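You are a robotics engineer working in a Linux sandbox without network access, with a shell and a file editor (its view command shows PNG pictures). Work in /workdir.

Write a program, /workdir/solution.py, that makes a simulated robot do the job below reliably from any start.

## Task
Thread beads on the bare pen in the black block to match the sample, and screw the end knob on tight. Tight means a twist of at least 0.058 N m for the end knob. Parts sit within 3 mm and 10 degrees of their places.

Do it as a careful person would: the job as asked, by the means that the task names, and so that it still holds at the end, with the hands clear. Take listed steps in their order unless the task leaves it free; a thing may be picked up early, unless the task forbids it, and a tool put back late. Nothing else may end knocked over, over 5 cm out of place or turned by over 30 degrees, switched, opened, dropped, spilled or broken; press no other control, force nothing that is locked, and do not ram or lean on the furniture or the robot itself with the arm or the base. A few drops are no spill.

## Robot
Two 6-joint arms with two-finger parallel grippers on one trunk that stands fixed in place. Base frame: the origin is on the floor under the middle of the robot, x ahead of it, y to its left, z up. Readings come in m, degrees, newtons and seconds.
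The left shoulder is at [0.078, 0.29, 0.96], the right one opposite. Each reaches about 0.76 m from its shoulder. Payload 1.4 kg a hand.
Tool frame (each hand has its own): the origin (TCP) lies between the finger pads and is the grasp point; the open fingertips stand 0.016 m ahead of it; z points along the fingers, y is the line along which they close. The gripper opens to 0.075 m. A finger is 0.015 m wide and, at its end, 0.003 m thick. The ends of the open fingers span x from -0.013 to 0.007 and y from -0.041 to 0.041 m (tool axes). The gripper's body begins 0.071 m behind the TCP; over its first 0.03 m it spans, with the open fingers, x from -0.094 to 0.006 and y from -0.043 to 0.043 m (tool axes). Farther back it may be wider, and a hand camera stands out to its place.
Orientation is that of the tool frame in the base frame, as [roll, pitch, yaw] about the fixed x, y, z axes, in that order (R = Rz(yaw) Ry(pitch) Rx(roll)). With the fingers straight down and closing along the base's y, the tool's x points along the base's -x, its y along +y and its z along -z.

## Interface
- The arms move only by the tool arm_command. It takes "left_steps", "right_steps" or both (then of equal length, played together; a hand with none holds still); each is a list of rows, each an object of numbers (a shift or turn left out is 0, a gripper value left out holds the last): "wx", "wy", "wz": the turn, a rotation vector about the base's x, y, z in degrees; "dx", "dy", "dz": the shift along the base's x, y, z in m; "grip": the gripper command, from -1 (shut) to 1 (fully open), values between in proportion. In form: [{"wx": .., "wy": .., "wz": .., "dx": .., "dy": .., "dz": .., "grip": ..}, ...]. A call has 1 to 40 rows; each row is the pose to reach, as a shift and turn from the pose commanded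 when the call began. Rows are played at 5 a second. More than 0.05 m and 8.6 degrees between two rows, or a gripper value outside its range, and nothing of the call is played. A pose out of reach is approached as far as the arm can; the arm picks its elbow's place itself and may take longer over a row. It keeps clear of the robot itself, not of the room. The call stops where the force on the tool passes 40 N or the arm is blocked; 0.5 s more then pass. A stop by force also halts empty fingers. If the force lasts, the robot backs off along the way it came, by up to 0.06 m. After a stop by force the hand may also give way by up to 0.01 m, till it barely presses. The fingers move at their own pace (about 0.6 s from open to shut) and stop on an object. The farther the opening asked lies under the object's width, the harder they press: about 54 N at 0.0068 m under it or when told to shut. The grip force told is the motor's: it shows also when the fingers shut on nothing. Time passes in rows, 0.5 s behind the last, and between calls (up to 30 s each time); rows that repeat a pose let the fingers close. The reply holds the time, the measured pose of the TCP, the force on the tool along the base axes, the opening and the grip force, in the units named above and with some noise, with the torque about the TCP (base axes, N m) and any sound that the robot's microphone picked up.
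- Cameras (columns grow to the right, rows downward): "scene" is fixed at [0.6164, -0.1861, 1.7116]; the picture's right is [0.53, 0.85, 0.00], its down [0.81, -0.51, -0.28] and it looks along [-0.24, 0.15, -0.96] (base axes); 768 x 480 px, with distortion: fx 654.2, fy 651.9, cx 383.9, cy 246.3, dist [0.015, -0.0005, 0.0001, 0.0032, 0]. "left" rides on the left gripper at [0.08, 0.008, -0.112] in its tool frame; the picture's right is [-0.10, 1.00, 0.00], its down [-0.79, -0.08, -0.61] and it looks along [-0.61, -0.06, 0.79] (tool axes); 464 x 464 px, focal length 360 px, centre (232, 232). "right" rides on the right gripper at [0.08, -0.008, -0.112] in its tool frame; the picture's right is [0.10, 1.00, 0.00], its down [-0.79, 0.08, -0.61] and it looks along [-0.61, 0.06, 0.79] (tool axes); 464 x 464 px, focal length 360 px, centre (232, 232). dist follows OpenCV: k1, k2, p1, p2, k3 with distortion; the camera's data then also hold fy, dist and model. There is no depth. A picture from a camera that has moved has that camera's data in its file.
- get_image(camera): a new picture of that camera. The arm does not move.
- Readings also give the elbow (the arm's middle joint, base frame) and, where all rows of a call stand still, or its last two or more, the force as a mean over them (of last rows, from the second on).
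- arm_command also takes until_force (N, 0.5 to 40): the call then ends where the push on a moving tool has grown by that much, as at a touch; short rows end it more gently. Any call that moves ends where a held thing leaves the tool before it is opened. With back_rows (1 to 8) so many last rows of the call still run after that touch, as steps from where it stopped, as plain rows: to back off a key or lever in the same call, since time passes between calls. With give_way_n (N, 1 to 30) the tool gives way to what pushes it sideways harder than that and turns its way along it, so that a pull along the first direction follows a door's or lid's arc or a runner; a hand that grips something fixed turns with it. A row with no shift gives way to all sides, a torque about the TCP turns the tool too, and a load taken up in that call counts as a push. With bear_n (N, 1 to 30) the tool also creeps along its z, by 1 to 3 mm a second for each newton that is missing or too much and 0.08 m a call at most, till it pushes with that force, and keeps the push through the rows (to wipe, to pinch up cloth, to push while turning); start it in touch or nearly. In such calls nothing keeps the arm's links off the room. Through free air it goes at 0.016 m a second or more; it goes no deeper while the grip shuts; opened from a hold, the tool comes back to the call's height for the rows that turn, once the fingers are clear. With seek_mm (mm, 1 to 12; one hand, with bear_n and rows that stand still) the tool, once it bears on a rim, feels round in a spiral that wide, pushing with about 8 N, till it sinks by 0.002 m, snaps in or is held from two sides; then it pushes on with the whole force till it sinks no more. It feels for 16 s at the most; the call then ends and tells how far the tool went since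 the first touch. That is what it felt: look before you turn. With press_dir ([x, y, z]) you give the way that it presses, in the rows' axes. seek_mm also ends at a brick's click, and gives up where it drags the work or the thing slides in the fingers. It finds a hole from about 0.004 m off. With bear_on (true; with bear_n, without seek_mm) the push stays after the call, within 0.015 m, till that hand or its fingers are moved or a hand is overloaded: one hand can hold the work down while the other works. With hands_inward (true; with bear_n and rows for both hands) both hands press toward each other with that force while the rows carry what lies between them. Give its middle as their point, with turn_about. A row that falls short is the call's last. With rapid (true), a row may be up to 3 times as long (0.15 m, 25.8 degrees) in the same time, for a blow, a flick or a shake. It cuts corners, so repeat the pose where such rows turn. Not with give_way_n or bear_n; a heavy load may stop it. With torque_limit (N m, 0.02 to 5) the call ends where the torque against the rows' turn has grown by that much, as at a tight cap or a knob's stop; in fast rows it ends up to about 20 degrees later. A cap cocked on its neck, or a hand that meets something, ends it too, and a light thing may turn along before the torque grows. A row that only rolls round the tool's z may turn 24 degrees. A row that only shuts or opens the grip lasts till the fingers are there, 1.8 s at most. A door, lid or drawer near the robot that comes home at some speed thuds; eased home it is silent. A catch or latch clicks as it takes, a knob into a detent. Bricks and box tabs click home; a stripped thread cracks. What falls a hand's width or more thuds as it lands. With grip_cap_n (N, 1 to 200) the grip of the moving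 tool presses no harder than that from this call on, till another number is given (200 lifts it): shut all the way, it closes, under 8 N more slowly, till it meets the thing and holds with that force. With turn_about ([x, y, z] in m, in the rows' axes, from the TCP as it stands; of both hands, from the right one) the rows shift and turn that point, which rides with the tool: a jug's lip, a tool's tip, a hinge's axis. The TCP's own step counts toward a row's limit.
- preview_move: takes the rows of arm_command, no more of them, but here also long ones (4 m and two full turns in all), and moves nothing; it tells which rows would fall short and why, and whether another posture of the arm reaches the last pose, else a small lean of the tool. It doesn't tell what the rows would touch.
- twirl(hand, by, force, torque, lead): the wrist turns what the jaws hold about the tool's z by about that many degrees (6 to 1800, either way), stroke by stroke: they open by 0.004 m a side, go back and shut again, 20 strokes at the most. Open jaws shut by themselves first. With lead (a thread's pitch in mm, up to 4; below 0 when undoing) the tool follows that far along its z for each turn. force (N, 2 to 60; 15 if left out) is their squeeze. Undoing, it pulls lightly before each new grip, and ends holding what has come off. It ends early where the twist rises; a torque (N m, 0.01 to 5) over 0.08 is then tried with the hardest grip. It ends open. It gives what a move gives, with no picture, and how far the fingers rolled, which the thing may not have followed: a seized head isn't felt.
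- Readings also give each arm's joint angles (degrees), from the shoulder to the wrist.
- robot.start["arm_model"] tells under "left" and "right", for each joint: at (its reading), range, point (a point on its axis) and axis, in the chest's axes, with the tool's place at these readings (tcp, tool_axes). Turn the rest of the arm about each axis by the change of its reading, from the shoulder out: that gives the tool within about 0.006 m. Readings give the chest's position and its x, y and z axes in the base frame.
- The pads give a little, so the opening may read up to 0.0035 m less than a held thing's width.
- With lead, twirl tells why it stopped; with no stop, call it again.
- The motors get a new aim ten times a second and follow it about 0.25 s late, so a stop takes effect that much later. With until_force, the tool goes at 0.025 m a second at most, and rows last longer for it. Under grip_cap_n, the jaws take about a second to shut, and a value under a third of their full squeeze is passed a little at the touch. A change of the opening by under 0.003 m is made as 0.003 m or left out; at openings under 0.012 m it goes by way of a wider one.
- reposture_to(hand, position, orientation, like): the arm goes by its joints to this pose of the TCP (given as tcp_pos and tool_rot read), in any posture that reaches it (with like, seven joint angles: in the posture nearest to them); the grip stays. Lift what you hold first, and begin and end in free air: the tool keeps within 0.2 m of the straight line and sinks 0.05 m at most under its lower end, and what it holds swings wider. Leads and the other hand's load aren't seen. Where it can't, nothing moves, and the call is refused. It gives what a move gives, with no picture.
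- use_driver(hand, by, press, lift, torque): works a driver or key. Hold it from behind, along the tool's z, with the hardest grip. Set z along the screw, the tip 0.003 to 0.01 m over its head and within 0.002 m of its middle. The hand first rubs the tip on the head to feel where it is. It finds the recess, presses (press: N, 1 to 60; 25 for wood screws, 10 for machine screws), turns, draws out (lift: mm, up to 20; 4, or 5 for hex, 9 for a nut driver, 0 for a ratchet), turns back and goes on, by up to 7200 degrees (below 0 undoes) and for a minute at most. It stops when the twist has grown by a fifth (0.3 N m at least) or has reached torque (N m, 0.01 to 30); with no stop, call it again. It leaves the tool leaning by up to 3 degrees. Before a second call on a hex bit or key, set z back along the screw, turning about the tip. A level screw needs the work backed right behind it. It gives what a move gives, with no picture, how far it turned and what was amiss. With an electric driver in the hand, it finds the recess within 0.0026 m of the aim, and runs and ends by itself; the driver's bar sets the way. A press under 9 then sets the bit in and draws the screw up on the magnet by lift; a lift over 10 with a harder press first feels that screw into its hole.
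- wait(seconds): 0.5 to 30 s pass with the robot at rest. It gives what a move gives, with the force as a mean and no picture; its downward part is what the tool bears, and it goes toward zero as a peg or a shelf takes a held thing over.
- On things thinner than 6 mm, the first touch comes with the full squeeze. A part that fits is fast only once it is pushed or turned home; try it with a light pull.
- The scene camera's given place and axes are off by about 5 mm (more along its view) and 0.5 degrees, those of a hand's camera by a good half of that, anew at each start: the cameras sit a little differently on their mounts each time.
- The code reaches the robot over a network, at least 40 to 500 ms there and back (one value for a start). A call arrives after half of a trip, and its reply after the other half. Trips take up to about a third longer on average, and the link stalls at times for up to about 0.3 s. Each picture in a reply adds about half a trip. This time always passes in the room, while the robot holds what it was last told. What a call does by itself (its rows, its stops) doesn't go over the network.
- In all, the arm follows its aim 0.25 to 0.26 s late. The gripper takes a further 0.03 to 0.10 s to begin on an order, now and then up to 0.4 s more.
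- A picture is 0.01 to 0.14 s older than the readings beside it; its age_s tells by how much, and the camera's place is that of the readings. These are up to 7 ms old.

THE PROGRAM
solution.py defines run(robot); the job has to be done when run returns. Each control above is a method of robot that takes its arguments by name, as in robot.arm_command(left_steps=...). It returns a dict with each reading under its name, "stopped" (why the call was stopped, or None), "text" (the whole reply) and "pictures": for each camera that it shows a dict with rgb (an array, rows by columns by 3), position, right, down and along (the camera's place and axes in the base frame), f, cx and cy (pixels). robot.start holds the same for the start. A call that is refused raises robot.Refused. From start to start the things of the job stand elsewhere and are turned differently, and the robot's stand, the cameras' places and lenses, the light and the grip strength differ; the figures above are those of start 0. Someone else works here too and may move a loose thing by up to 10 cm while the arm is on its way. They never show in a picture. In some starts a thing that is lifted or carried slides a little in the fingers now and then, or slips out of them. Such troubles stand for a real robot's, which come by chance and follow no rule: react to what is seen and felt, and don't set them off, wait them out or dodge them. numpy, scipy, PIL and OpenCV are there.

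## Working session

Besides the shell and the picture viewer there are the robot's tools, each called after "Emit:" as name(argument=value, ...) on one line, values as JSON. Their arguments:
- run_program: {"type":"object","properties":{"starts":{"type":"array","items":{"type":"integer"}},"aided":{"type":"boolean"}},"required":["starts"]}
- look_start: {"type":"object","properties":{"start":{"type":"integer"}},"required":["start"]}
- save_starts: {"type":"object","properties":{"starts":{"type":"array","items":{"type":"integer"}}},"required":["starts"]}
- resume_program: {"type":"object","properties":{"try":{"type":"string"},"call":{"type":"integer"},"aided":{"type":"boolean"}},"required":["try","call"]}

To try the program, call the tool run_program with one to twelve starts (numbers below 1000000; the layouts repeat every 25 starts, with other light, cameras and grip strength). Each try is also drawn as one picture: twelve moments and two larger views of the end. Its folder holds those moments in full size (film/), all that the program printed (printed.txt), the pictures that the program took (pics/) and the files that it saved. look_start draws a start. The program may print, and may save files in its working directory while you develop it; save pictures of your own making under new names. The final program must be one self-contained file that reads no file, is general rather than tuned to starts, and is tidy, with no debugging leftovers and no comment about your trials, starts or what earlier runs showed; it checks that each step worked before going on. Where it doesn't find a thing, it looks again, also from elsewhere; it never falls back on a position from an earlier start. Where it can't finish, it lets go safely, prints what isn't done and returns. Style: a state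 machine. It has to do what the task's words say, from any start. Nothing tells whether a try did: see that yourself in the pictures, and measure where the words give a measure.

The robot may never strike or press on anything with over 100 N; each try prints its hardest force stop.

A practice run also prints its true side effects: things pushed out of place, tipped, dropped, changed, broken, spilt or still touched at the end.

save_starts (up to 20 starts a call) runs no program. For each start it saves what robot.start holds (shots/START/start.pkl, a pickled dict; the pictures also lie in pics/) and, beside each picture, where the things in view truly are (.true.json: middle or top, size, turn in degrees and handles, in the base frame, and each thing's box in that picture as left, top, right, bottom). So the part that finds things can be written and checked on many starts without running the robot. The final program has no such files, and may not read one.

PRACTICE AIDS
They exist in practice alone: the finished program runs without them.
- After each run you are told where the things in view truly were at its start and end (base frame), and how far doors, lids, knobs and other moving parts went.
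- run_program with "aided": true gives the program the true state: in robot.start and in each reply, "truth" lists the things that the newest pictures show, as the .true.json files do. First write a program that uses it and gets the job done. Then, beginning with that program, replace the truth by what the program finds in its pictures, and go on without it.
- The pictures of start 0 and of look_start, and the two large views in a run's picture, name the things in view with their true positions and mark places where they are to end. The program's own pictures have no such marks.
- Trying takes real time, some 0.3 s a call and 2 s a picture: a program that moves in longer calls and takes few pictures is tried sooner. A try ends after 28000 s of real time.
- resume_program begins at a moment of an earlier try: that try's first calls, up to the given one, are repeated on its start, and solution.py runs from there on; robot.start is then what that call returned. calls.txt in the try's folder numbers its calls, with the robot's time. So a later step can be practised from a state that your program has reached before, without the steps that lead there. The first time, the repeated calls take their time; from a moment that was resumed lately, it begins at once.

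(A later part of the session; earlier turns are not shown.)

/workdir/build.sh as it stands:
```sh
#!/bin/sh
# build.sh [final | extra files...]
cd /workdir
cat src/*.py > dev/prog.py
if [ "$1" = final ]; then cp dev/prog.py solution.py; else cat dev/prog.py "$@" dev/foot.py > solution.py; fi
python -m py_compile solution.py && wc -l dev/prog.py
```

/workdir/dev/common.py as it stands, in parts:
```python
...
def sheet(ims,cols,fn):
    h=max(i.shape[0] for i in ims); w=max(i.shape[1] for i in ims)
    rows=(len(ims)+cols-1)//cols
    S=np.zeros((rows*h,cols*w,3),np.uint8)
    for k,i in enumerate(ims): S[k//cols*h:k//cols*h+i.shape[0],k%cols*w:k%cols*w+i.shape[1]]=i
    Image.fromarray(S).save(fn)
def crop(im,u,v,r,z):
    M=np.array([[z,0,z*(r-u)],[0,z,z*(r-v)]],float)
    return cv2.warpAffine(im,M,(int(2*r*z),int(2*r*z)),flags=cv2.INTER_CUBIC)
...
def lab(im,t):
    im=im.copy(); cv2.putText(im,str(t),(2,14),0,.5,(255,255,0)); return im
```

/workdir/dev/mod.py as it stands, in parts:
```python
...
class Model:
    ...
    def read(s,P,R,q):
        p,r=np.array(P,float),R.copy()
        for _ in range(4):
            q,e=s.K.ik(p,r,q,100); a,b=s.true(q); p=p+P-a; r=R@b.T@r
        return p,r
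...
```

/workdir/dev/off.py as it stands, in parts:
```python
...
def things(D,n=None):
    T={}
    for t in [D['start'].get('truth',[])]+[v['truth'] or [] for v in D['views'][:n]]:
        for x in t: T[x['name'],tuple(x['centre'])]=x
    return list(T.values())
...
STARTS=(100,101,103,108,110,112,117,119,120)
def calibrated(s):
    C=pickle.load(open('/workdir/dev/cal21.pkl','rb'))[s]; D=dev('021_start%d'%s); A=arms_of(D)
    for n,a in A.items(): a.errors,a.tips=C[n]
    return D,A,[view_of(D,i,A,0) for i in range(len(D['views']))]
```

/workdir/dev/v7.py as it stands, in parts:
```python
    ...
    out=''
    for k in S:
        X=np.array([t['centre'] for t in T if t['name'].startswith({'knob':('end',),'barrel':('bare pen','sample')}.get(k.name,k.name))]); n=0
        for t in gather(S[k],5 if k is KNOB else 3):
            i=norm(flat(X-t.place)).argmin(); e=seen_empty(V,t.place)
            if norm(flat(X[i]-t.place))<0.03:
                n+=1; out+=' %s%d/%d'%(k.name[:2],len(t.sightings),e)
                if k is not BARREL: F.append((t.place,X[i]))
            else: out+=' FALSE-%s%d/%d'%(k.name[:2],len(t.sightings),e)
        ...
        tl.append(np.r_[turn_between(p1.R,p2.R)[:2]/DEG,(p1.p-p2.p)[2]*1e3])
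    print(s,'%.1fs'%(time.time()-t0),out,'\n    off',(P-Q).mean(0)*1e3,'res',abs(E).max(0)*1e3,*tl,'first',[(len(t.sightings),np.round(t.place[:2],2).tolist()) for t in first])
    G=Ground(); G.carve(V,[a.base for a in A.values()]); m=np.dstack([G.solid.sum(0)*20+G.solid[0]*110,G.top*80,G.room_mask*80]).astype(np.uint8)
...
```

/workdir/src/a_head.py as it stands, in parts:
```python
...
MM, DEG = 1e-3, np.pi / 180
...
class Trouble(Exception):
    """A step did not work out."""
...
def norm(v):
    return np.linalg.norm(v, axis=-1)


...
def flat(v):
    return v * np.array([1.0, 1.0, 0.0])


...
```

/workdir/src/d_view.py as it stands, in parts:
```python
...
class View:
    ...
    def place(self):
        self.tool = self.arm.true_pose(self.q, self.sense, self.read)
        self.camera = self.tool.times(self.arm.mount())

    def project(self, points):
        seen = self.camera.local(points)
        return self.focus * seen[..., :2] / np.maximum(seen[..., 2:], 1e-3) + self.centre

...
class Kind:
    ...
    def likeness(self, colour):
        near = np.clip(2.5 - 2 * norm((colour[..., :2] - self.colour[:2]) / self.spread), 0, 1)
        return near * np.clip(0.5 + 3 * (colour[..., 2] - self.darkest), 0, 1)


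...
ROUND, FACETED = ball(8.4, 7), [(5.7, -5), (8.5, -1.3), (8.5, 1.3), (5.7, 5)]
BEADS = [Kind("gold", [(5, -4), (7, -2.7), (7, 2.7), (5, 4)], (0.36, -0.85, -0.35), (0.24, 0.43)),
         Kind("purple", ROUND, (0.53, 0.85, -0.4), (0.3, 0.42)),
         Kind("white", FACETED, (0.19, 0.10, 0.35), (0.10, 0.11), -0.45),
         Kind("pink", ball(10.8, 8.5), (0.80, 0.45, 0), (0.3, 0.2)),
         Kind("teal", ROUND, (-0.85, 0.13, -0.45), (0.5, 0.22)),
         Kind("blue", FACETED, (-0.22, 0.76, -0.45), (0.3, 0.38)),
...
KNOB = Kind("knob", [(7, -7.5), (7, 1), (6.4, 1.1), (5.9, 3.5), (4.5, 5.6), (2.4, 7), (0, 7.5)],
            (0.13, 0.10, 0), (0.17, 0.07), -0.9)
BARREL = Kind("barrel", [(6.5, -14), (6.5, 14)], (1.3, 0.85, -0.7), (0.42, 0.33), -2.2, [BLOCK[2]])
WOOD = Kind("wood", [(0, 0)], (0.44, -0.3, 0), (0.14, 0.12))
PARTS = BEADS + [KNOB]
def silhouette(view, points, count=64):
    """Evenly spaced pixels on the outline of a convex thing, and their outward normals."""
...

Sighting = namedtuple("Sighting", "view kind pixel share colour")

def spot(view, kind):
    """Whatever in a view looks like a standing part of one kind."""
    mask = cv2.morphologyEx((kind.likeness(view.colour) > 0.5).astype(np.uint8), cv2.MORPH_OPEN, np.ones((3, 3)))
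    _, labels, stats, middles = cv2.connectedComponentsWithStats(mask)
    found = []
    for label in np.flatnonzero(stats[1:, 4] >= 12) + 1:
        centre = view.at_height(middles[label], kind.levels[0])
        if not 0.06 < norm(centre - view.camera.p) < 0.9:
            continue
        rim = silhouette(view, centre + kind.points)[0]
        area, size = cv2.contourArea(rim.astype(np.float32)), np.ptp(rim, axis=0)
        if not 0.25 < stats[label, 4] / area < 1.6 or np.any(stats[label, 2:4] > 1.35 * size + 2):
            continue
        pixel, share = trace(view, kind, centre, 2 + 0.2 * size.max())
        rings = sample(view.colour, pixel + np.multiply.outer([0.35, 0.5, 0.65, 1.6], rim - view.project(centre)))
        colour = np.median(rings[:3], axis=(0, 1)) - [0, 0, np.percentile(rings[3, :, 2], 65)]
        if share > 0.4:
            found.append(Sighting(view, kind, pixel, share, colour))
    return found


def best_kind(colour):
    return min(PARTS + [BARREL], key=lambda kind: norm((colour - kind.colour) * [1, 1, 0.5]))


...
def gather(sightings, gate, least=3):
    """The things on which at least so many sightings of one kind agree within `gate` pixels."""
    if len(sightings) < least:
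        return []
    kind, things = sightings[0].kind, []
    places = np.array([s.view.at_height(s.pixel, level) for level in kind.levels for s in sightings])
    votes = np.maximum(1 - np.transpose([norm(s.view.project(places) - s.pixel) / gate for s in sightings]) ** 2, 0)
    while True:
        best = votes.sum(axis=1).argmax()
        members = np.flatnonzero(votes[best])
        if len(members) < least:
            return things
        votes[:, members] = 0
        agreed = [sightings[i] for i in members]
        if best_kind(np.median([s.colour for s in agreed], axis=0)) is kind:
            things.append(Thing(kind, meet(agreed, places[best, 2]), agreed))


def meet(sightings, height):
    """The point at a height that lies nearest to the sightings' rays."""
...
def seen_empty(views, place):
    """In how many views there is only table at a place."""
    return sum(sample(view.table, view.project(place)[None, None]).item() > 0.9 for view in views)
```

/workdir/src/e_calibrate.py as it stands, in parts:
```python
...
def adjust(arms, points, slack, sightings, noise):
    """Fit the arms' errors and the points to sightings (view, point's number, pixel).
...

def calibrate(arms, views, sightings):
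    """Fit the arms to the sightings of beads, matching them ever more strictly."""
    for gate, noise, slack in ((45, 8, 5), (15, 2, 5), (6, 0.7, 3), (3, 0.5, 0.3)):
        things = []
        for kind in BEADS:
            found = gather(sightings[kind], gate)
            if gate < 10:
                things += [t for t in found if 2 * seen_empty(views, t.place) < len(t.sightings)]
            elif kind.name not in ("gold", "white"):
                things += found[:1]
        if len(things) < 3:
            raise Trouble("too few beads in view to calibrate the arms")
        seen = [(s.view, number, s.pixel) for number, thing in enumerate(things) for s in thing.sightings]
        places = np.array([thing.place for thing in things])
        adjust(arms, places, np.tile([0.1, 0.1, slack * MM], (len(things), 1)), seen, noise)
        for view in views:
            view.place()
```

View /workdir/dev/a.png

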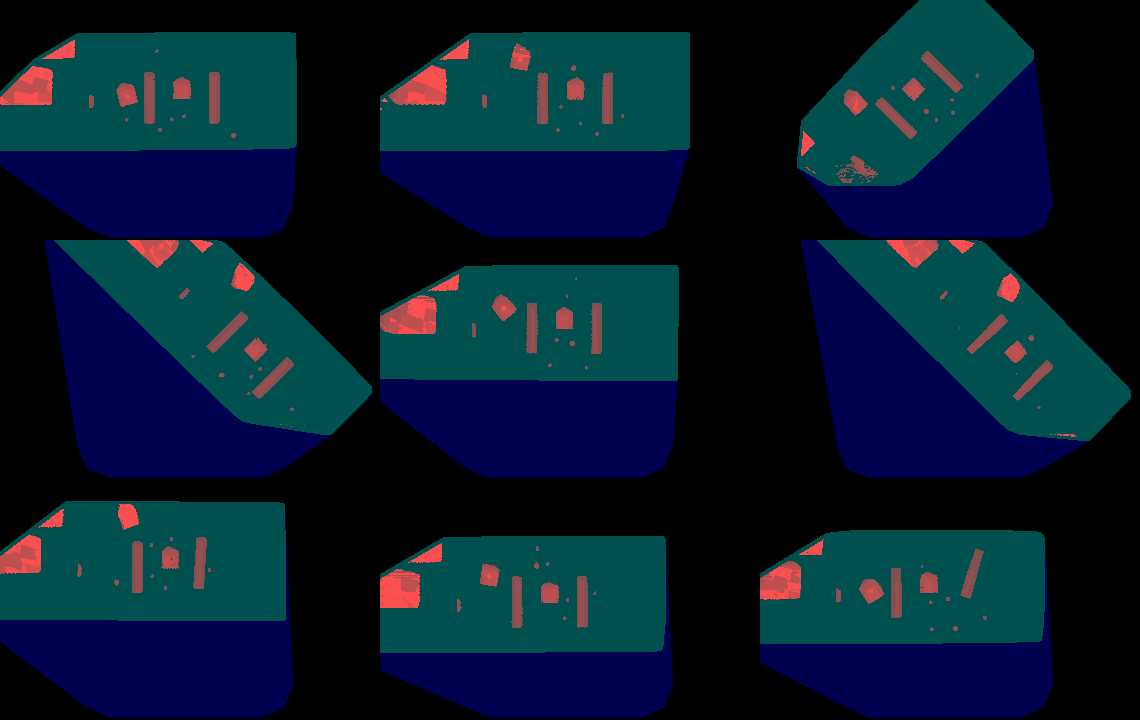

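```bash
cd /workdir; cat > dev/v8.py <<'E'
from off import *
ims=[];b=[]
for s in STARTS:
    D,A,V=calibrated(s); T=things(D); X=np.array([t['centre'] for t in T if t['name'].startswith('gold')])
    S=[g for v in V for g in spot(v,BEADS[0])]
    for t in gather(S,3):
        if norm(flat(X-t.place)).min()>0.02:
            g=t.sightings[0]; ims.append(lab(crop(g.view.rgb,*g.pixel,24,2),'%d %.2f'%(len(t.sightings),np.median([x.colour[1] for x in t.sightings]))))
    X=np.array([t['centre'] for t in T if t['name'].startswith('sample')][0]); X[2]=0.802
    W=sorted([v for v in V if (abs(v.project(X)-[232,150])<[80,130]).all()],key=lambda v:norm(v.camera.p-X))
    for v in W[:1]+W[-1:]:
        u=v.project(X); a=crop(v.rgb,*u,24,2)
        for p in silhouette(v,X+BARREL.points,16)[0]: cv2.circle(a,tuple(np.int32((p-u+24)*2)),0,(255,255,0),-1)
        b+=[a,crop(np.uint8(BARREL.likeness(v.colour)*255)[...,None].repeat(3,2),*u,24,2)]
sheet(ims[:32]+b[:32],16,'dev/a.png')
E
python dev/v8.py
```

```text
(no output)
```

View /workdir/dev/a.png

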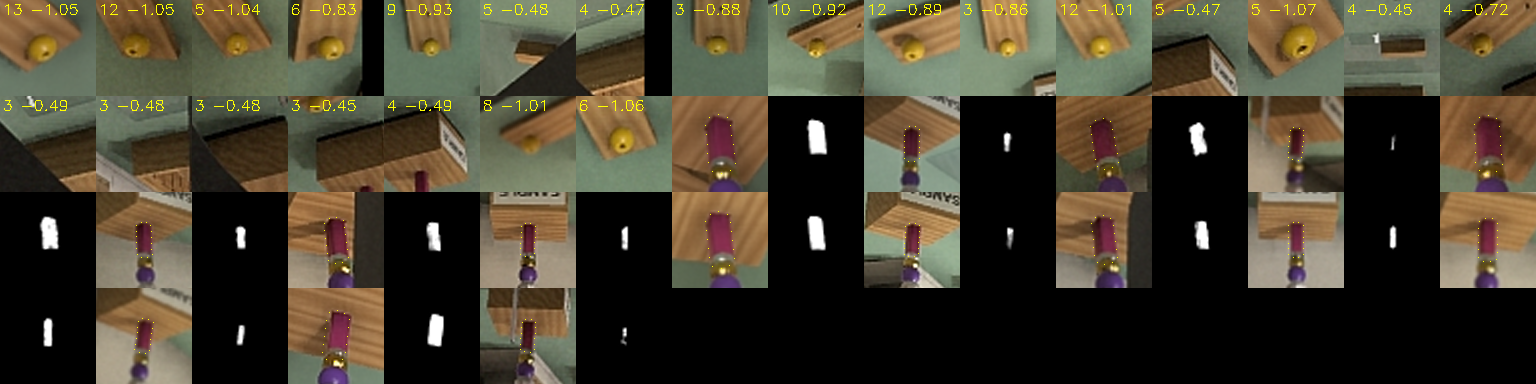

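```bash
cd /workdir; python - <<'E'
s=open('src/d_view.py').read()
s=s.replace("(0.36, -0.85, -0.35), (0.24, 0.43))","(0.36, -0.75, -0.3), (0.24, 0.33))")
s=s.replace("(1.3, 0.85, -0.7), (0.42, 0.33)","(1.2, 0.72, -0.3), (0.48, 0.4)")
s=s.replace('"view kind pixel share colour"','"view kind pixel share colour wood"')
s=s.replace("""        if share > 0.4:
            found.append(Sighting(view, kind, pixel, share, colour))""","""        if share > 0.35:
            found.append(Sighting(view, kind, pixel, share, colour, WOOD.likeness(rings[3]).mean()))""")
s=s.replace('''def best_kind(colour):
    return min(PARTS + [BARREL], key=lambda kind: norm((colour - kind.colour) * [1, 1, 0.5]))
''','''def looks_like(kind, colour):
    nearest = min(PARTS + [BARREL], key=lambda each: norm((colour - each.colour) * [1, 1, 0.5]))
    return nearest is kind and norm((colour - kind.colour)[:2] / kind.spread) < 0.7
''')
s=s.replace("if best_kind(np.median([s.colour for s in agreed], axis=0)) is kind:","if looks_like(kind, np.median([s.colour for s in agreed], axis=0)):")
s+='''def take_stock(views, sightings):
    """All the things that the views agree on, the best seen first, one to a place."""
    found = [thing for kind, own in sightings.items() for thing in gather(own, 3.5 if kind in BEADS else 6)]
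    things = []
    for thing in sorted(found, key=lambda each: -sum(s.share for s in each.sightings)):
        if (2 * seen_empty(views, thing.place) < len(thing.sightings)
                and all(norm(flat(thing.place - other.place)) > (0.05 if other.kind is BARREL else 0.014)
                        for other in things)):
            things.append(thing)
    return things


'''
open('src/d_view.py','w').write(s)
s=open('src/e_calibrate.py').read()
s=s[:s.index("def calibrate")]+'''def calibrate(arms, views, sightings):
    """Fit the arms to the sightings of beads, matching them ever more strictly."""
    for gate, noise in ((45, 8), (15, 2), (7, 0.8), (4, 0.5)):
        things = [thing for kind in BEADS if gate < 10 or kind.name not in ("gold", "white")
                  for thing in gather(sightings[kind], gate)[:2 if kind.name == "gold" else 1]]
        if len(things) < 3:
            raise Trouble("too few beads in view to calibrate the arms")
        wood = np.array([np.median([s.wood for s in thing.sightings]) for thing in things])
        places = [meet(thing.sightings, thing.kind.levels[int(share > 0.4)]) for thing, share in zip(things, wood)]
        slack = np.c_[np.full((len(things), 2), 0.1), np.where(abs(wood - 0.4) < 0.25, 6, 0.4) * MM]
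        seen = [(s.view, number, s.pixel) for number, thing in enumerate(things) for s in thing.sightings]
        adjust(arms, np.array(places), slack, seen, noise)
        for view in views:
            view.place()


'''
open('src/e_calibrate.py','w').write(s)
s=open('dev/v7.py').read()
s=s.replace("    for k in S:\n","    TH=take_stock(V,S)\n    for k in S:\n").replace("for t in gather(S[k],5 if k is KNOB else 3):","for t in [t for t in TH if t.kind is k]:")
s=s.replace("' %s%d/%d'%(k.name[:2],len(t.sightings),e)","' %s%d/%d(%.1f)'%(k.name[:2],len(t.sightings),e,np.median([x.wood for x in t.sightings]))").replace("len(t.sightings),e)\n        if n<","len(t.sightings),e)+str(t.place[:2])\n        if n<")
s=s.replace(",'first',[(len(t.sightings),np.round(t.place[:2],2).tolist()) for t in first])",")")
open('dev/v7.py','w').write(s)
E
./build.sh dev/x_survey.py; python dev/v7.py
```

```text
679 dev/prog.py
100 3.6s  go12/0(0.0) go5/0(0.0) pu14/0(0.0) wh13/0(0.0) pi12/0(0.0) te17/0(0.0) bl21/0(0.9) ye18/0(0.6) kn15/0(0.0) ba9/0(0.0) ba8/0(0.6) 
    off [ 6.18  0.68 -0.  ] res [1.15 0.71 0.5 ] [ 0.11 -0.16  0.25] [ 0.29 -0.15  0.63]
101 4.1s  go13/0(0.0) go4/0(0.0) pu14/0(0.0) wh17/0(0.0) pi15/0(0.0) te18/0(0.0) bl21/0(0.9) ye20/0(0.6) kn15/0(0.0) ba12/0(0.0) MISS-barrel 
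    off [ 4.27 -2.61  0.  ] res [4.05 0.81 0.5 ] [ 0.17  0.12 -0.03] [ 0.52  0.56 -0.17]
103 4.3s  go7/0(0.0) MISS-gold pu20/0(0.0) wh18/0(0.0) pi22/0(0.0) te17/0(0.0) bl17/0(0.8) ye20/0(0.6) kn18/0(0.0) ba16/0(0.0) ba14/0(0.6) 
    off [-12.01   3.12   0.  ] res [1.33 0.6  0.5 ] [-0.1   0.01 -0.96] [-0.04  0.08 -0.27]
108 4.1s  go8/0(0.0) go5/0(0.0) pu19/0(0.0) wh11/0(0.1) pi14/0(0.0) te10/0(0.0) bl17/0(1.0) ye18/0(0.6) kn9/0(0.0) ba12/0(0.0) MISS-barrel 
    off [ 4.31 -2.    0.  ] res [1.71 1.29 0.5 ] [-0.2  -0.28 -0.66] [-0.07 -0.33 -2.15]
110 4.0s  go7/0(0.0) MISS-gold pu14/0(0.0) wh20/0(0.0) pi18/0(0.0) te14/0(0.0) bl21/0(1.0) ye19/0(0.6) kn16/0(0.0) ba11/0(0.0) ba10/0(0.5) 
    off [-1.22 -8.21  0.  ] res [2.2  0.77 0.5 ] [ 0.26 -0.15 -0.15] [ 0.4  -0.17 -0.96]
112 4.0s  go9/0(0.0) go4/0(0.0) pu14/0(0.0) wh17/0(0.5) pi13/0(0.0) te19/0(0.0) bl16/0(1.0) ye19/0(0.6) kn17/0(0.0) ba17/0(0.0) ba10/0(0.5) 
    off [-9.38 -2.65  0.  ] res [1.47 1.14 0.5 ] [ 0.39 -0.04 -1.87] [ 0.38 -0.14 -1.18]
117 4.0s  go16/0(0.0) go7/0(0.0) pu16/0(0.0) wh18/0(0.0) pi11/0(0.0) te19/0(0.0) bl19/0(0.9) ye17/0(0.6) kn14/0(0.0) ba14/0(0.0) MISS-barrel 
    off [-1.8  -2.08  0.  ] res [1.1  0.81 0.5 ] [-0.01  0.15 -0.45] [-0.01  0.18  0.59]
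119 4.4s  go6/0(0.0) go6/0(0.0) pu18/0(0.0) wh16/0(0.0) pi22/0(0.0) te19/0(0.0) bl20/0(0.9) ye19/0(0.6) kn10/0(0.0) FALSE-kn3/0[0.65 0.14] ba13/0(0.0) MISS-barrel 
    off [ 9.65 -0.43  1.11] res [2.34 1.85 8.39] [0.07 0.41 1.74] [0.1  0.37 0.16]
120 4.0s  go19/0(0.7) go11/0(0.0) pu12/0(0.0) wh17/0(0.0) pi14/0(0.0) te11/0(0.0) bl17/0(0.8) ye19/0(0.6) kn13/0(0.0) ba14/0(0.0) MISS-barrel 
    off [4.72 2.88 0.  ] res [1.43 0.86 0.5 ] [ 0.02 -0.2  -1.14] [ 0.33 -0.18 -0.28]
```

```bash
cd /workdir; cat > dev/v8.py <<'E'
from off import *
ims=[]
for s,k,nm in((103,BEADS[0],'gold'),(110,BEADS[0],'gold'),(101,BARREL,'sample'),(119,BARREL,'sample'),(120,BARREL,'sample')):
    D,A,V=calibrated(s); T=things(D); S=[g for v in V for g in spot(v,k)]
    for X in [np.array(t['centre']) for t in T if t['name'].startswith(nm)]:
        if k is BARREL: X[2]=0.802
        G=[g for g in S if norm(g.pixel-g.view.project(X))<8]
        print(s,nm,X,len(G),np.median([g.colour for g in G],0) if G else '',np.median([g.pixel-g.view.project(X) for g in G],0),seen_empty(V,X))
        W=[v for v in V if (abs(v.project(X)-[232,150])<[200,140]).all() and v.colour[tuple(np.int32(v.project(X)[::-1]))][2]>-1.1][:8]
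        if len(G)<7 or k is BARREL and s==101:
            for v in W: u=v.project(X); ims+=[lab(crop(v.rgb,*u,16,3),sum(g.view is v for g in G)),crop(np.uint8(k.likeness(v.colour)*255)[...,None].repeat(3,2),*u,16,3)]
sheet(ims[:64],16,'dev/a.png')
E
python dev/v8.py
```

```text
103 gold [ 0.59 -0.14  0.74] 2 [ 0.34 -0.58 -0.24] [-0.2  0.9] 0
103 gold [ 0.49 -0.03  0.74] 7 [ 0.39 -0.67 -0.24] [0.12 0.78] 0
110 gold [ 0.73 -0.04  0.74] 1 [ 0.34 -0.62 -0.3 ] [0.54 1.  ] 0
110 gold [0.66 0.   0.74] 7 [ 0.31 -0.65 -0.38] [ 0.19 -0.28] 0
101 sample [0.63 0.18 0.8 ] 12 [ 1.08  0.46 -0.55] [-1.04  0.8 ] 0
119 sample [0.48 0.3  0.8 ] 14 [ 1.12  0.44 -0.56] [-0.23  1.32] 0
120 sample [0.43 0.29 0.8 ] 9 [ 0.85  0.17 -0.62] [-0.78  1.86] 0
```

View /workdir/dev/a.png

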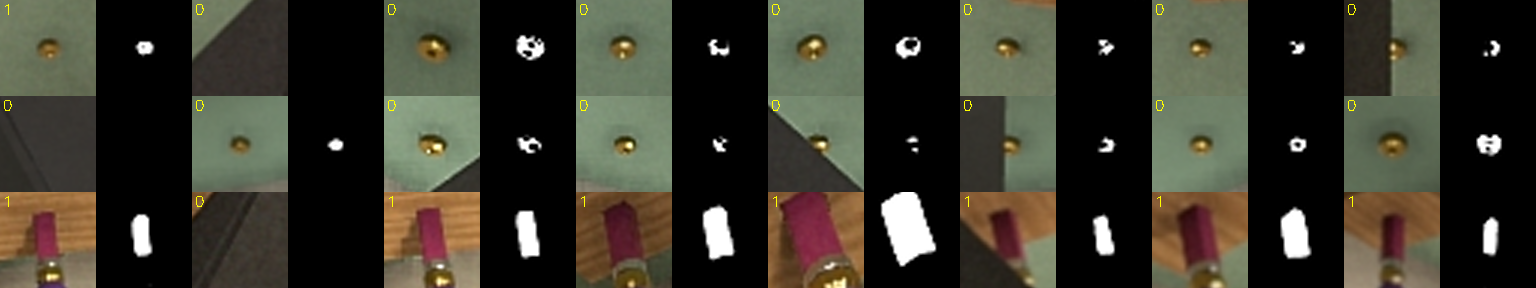

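```bash
cd /workdir; python - <<'E'
s=open('src/d_view.py').read()
s=s.replace("mask = cv2.morphologyEx((kind.likeness(view.colour) > 0.5).astype(np.uint8), cv2.MORPH_OPEN, np.ones((3, 3)))","mask = np.uint8(cv2.GaussianBlur(kind.likeness(view.colour), (0, 0), 1.2) > 0.35)")
s=s.replace("if not 0.25 < stats[label, 4] / area < 1.6 or np.any(stats[label, 2:4] > 1.35 * size + 2)","if not 0.2 < stats[label, 4] / area < 1.8 or np.any(stats[label, 2:4] > 1.35 * size + 3)")
s=s.replace("[0.35, 0.5, 0.65, 1.6]","[0.3, 0.45, 0.6, 1.6]")
s=s.replace("min(PARTS + [BARREL], key","min(PARTS, key").replace("    return nearest is kind and norm((colour - kind.colour)[:2] / kind.spread) < 0.7","    return kind is BARREL or nearest is kind and norm((colour - kind.colour)[:2] / kind.spread) < 0.7")
open('src/d_view.py','w').write(s)
s=open('dev/v7.py').read()
s=s.replace("if k is not BARREL: F.append((t.place,X[i]))","if k is not BARREL: F.append((t.place,X[i])); out+='LEVEL'*int(abs(t.place-X[i])[2]>0.003)")
open('dev/v7.py','w').write(s)
E
./build.sh dev/x_survey.py; python dev/v7.py
```

```text
679 dev/prog.py
100 4.0s  go18/0(0.0) go16/0(0.0) pu14/0(0.0) wh13/0(0.0) pi12/0(0.0) te17/0(0.0) bl21/0(0.9) ye18/0(0.6) kn15/0(0.0) ba8/0(0.0) ba8/0(0.5) 
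    off [ 5.97  0.55 -0.  ] res [0.63 0.65 0.5 ] [ 0.08 -0.14  0.1 ] [ 0.29 -0.14  0.5 ]
101 4.6s  go16/0(0.0) go13/0(0.0) FALSE-go6/0[0.58 0.1 ] pu14/0(0.0) wh17/0(0.0) pi15/0(0.0) te19/0(0.0) bl21/0(0.9) ye20/0(0.6) kn19/1(0.0)LEVEL ba11/0(0.0) ba10/0(0.5) 
    off [ 3.23 -2.64  1.11] res [4.37 1.25 8.39] [ 0.19  0.21 -0.09] [ 0.45  0.56 -0.31]
103 4.5s  go17/0(0.0) go13/0(0.0) pu20/0(0.0) wh18/0(0.0) pi22/0(0.0) te17/0(0.0) bl17/0(0.8) ye19/0(0.6) kn19/0(0.0) ba16/0(0.0) ba15/0(0.6) 
    off [-12.23   2.96   0.  ] res [1.58 0.63 0.5 ] [-0.04 -0.02 -1.13] [ 0.02  0.14 -0.66]
108 4.0s  go16/0(0.0) go10/0(0.0) pu19/0(0.0) wh11/0(0.1) pi14/0(0.0) te10/0(0.0) bl17/0(1.0) ye18/0(0.6) kn9/0(0.0) ba11/0(0.0) ba9/0(0.5) 
    off [ 4.78 -1.96  0.  ] res [1.71 1.09 0.5 ] [-0.19 -0.25 -1.15] [-0.06 -0.32 -2.01]
110 4.1s  go17/0(0.0) MISS-gold pu15/0(0.0) wh20/0(0.0) pi18/0(0.0) te14/0(0.0) bl21/0(1.0) ye19/0(0.6) kn16/0(0.0) ba11/0(0.0) ba11/0(0.6) 
    off [-0.8  -8.03  0.  ] res [1.8  0.85 0.5 ] [ 0.24 -0.01 -0.59] [ 0.26 -0.11 -1.09]
112 3.7s  go10/0(0.0) go12/0(0.0) FALSE-go3/0[ 0.57 -0.23] pu14/0(0.0) wh17/0(0.5) pi11/0(0.0) te19/0(0.0) bl17/0(1.0) ye19/0(0.6) kn16/0(0.0) ba17/0(0.0) ba11/0(0.5) 
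    off [-9.66 -2.22  0.  ] res [1.42 1.16 0.5 ] [ 0.29 -0.09 -0.37] [ 0.21 -0.11 -0.29]
117 4.4s  go22/0(0.0) go9/0(0.0) FALSE-go5/0[0.62 0.21] pu17/0(0.0) wh18/0(0.0) pi11/0(0.0) te21/0(0.0) bl20/0(0.9) ye17/0(0.6) kn15/0(0.0) ba15/0(0.5) ba10/0(0.0) 
    off [-2.83 -2.07  0.  ] res [0.76 0.96 0.5 ] [-0.07 -0.01 -0.28] [0.01 0.11 0.57]
119 4.9s  go19/0(0.0) go17/0(0.0) pu18/0(0.0) wh16/0(0.0) pi21/0(0.0) te20/0(0.0) bl20/0(0.9) ye20/0(0.6) kn10/0(0.0) ba11/0(0.0) ba10/0(0.5) 
    off [ 9.97 -0.72  0.  ] res [0.68 0.59 0.5 ] [0.3  0.46 2.35] [0.22 0.46 0.34]
120 4.7s  go19/0(0.7) go19/0(0.0) pu12/0(0.0) wh17/0(0.0) pi14/0(0.0) te11/0(0.0) bl19/0(0.8) ye19/0(0.6) kn15/0(0.0) ba13/0(0.0) ba8/0(0.6) 
    off [5.13 2.73 0.  ] res [0.84 0.98 0.5 ] [-0.02 -0.12  0.31] [ 0.22 -0.09  0.44]
```

```bash
cd /workdir; cat runs/017_start13/solution.py; tail -12 runs/016_start13/solution.py; head -c 1500 runs/017_start13/printed.txt; sed -n 1,14p runs/016_start13/printed.txt | cut -c1-230
```

```text
import sys; sys.path.insert(0,'/workdir/dev')
from mod import *
np.set_printoptions(precision=1,suppress=True)
def run(robot):
    G=Rig(robot,pickle.load(open('/workdir/shots/13/start.pkl','rb'))['arm_model'])
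    try: go(G)
    finally: G.save()
def go(G):
    h='right'; E=Ex(G,h); pen=np.array([0.511,-0.04,0.898]); E.off=np.array([0.0051,0,0.0183])
    G.cmd[h]=(G.cmd[h][0]-np.array([-0.5,0.3,6])*1e-3,ex(-np.radians([0.7,-0.6,0.8]))@G.cmd[h][1])
    az=G.az(h,pen); c=pen-0.0045*Z
    def swing(a0,a1,dz,tag,look=True,**k):
        n=int(np.ceil(abs(a1-a0)/5)); q=G.q(h)
        r=G.play(h,[E.M.read(c+dz*Z-tool(az+a,40)@E.off,tool(az+a,40),q) for a in np.linspace(a0,a1,n+1)],tag,quiet=True,**k)
        if look:
            G.img('left'); t={x['name'][:5]:x for x in G.truth}
            print(a1,r[h+'_ft_torque'],r[h+'_contact_force'],r[h+'_grasp_force'],r[h+'_gripper_width'],'knob',t['end k']['yaw'],'pen',t['bare ']['yaw'],'block',t['pen b']['yaw'],t['pen b']['centre'])
    for cap in (4,7,11,16):
        print('cap',cap)
        G.rel(h,[0,0,0],'open',grip=-0.15,quiet=True)
        swing(-35,35,-0.004,'back',False)
        G.rel(h,[0,0,0],'shut',grip=-1,quiet=True,grip_cap_n=cap,hold=6)
        for a in range(35,-35,-10): swing(a,a-10,-0.006,'turn')
    h='right'; E=Ex(G,h); pen=np.array([0.511,-0.04,0.898]); E.off=np.array([0.0051,0,0.0183])
    G.cmd[h]=(G.cmd[h][0]-np.array([-0.1,0,4.3])*1e-3,ex(-np.radians([0.8,-0.3,0.5]))@G.cmd[h][1])
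    az=G.az(h,pen); c=pen-0.0045*Z
    def swing(a0,a1,dz,tag,look=True,**k):
        n=int(np.ceil(abs(a1-a0)/7)); q=G.q(h)
        r=G.play(h,[E.M.read(c+dz*Z-tool(az+a,40)@E.off,tool(az+a,40),q) for a in np.linspace(a0,a1,n+1)],tag,quiet=not look,**k)
        if look: G.img(h); G.img('left'); tr(G,'end','bare','pen b')
    for k in range(8):
        G.rel(h,[0,0,0],'open',grip=-0.15,quiet=True)
        swing(-35,35,-0.002,'back',False)
        G.rel(h,[0,0,0],'shut',grip=-1,quiet=True)
        swing(35,-35,-0.004,'turn')
cap 4
25 [0.01, 0.02, 0.11] [6.7, 2.6, 2.8] 4.9 0.0135 knob -39.0 pen -91.0 block -90.0 [0.511, -0.04, 0.764]
15 [0.01, 0.07, 0.07] [6.2, 3.1, 3.4] 5.2 0.0136 knob -38.0 pen -91.0 block -90.0 [0.511, -0.04, 0.764]
5 [0.06, 0.06, 0.1] [5.2, 2.6, 1.8] 5.6 0.0134 knob -40.0 pen -92.0 block -90.0 [0.511, -0.04, 0.764]
-5 [0.01, -0.08, 0.11] [-1.8, -1.8, 0.0] 4.5 0.0134 knob -40.0 pen -91.0 block -90.0 [0.511, -0.04, 0.764]
-15 [0.06, -0.1, 0.11] [-3.3, -2.0, -0.6] 5.8 0.0135 knob -42.0 pen -93.0 block -90.0 [0.511, -0.04, 0.764]
-25 [0.06, -0.09, 0.14] [-1.4, -2.3, -0.8] 5.4 0.0136 knob -44.0 pen -95.0 block -90.0 [0.511, -0.04, 0.764]
-35 [0.08, 0.03, 0.06] [-5.5, -3.9, 0.2] 5.8 0.0135 knob -43.0 pen -94.0 block -90.0 [0.511, -0.04, 0.764]
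cap 7
25 [0.01, 0.02, 0.09] [3.2, 0.5, 3.2] 5.7 0.0135 knob -41.0 pen -92.0 block -90.0 [0.511, -0.04, 0.764]
15 [-0.03, 0.09, 0.15] [8.4, 2.7, 3.6] 6.4 0.0136 knob -40.0 pen -91.0 block -90.0 [0.511, -0.04, 0.764]
5 [0.02, 0.04, 0.09] [3.4, 1.0, 1.2] 5.4 0.0135 knob -41.0 pen -92.0 block -90.0 [0.511, -0.04, 0.764]
-5 [0.07, -0.02, 0.13] [6.6, 3.4, 1.3] 4.5 0.0133 knob -42.0 pen -93.0 block -90.0 [0.511, -0.04, 0.764]
-15 [0.08, -0.06, 0.1] [-8.1, -6.3, -0.3] 5.1 0.0135 knob -43.0 pen -93.0 block -90.0 [0.511, -0.04, 0.764]
-25 [0.05, -0.01, 0.11] [-4.3, -3.7, -0.5] 5.5 0.0135 knob -44.0 pen -95.0 block -90.0 [0.511, -0.04, 0.764]
-35 [0.06, 0.02, 0.08] [-6.4, -4.9, 1.0] 5.6 0.0135 knob -44.0 pen -94.0 block -90.0 [0.511, -0.04, 0.764]
cap 11  4 turn     r t=371.1 p=[508.1 -44.8 904.6] e=[0.7 0.5 3.7] er=[ 0.8 -0.3  1.3] F=[-5.4, -5.1, 0.1] T=[0.01, 0.01, 0.32] w=0.0125 g=54.8
       [('end kn', [0.514, -0.039, 0.898], -99.0, 0), ('bare p', [0.514, -0.039, 0.822], -132.0, 0), ('pen bl', [0.514, -0.039, 0.764], -122.0, 0)]
   !! 10 turn stopped in row 10 (right hand): the held thing left the tool; the commanded pose is now the measured one ['stopped in row 10 (right hand): the held thing left the tool; the commanded pose is now the measured one']
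 10 turn     r t=380.1 p=[509.6 -46.5 910.3] e=[0. 0. 0.] er=[0. 0. 0.] F=[-0.6, -0.3, 0.9] T=[0.05, 0.02, 0.08] w=0.0000 g=42.6
       [('end kn', [0.519, -0.037, 0.898], -90.0, 2), ('bare p', [0.516, -0.037, 0.822], -123.0, 2), ('pen bl', [0.514, -0.038, 0.764], -123.0, 0)]
Traceback (most recent call last):
  File "solution.py", line 6, in run
    try: go(G)
         ~~^^^
  File "solution.py", line 18, in go
```

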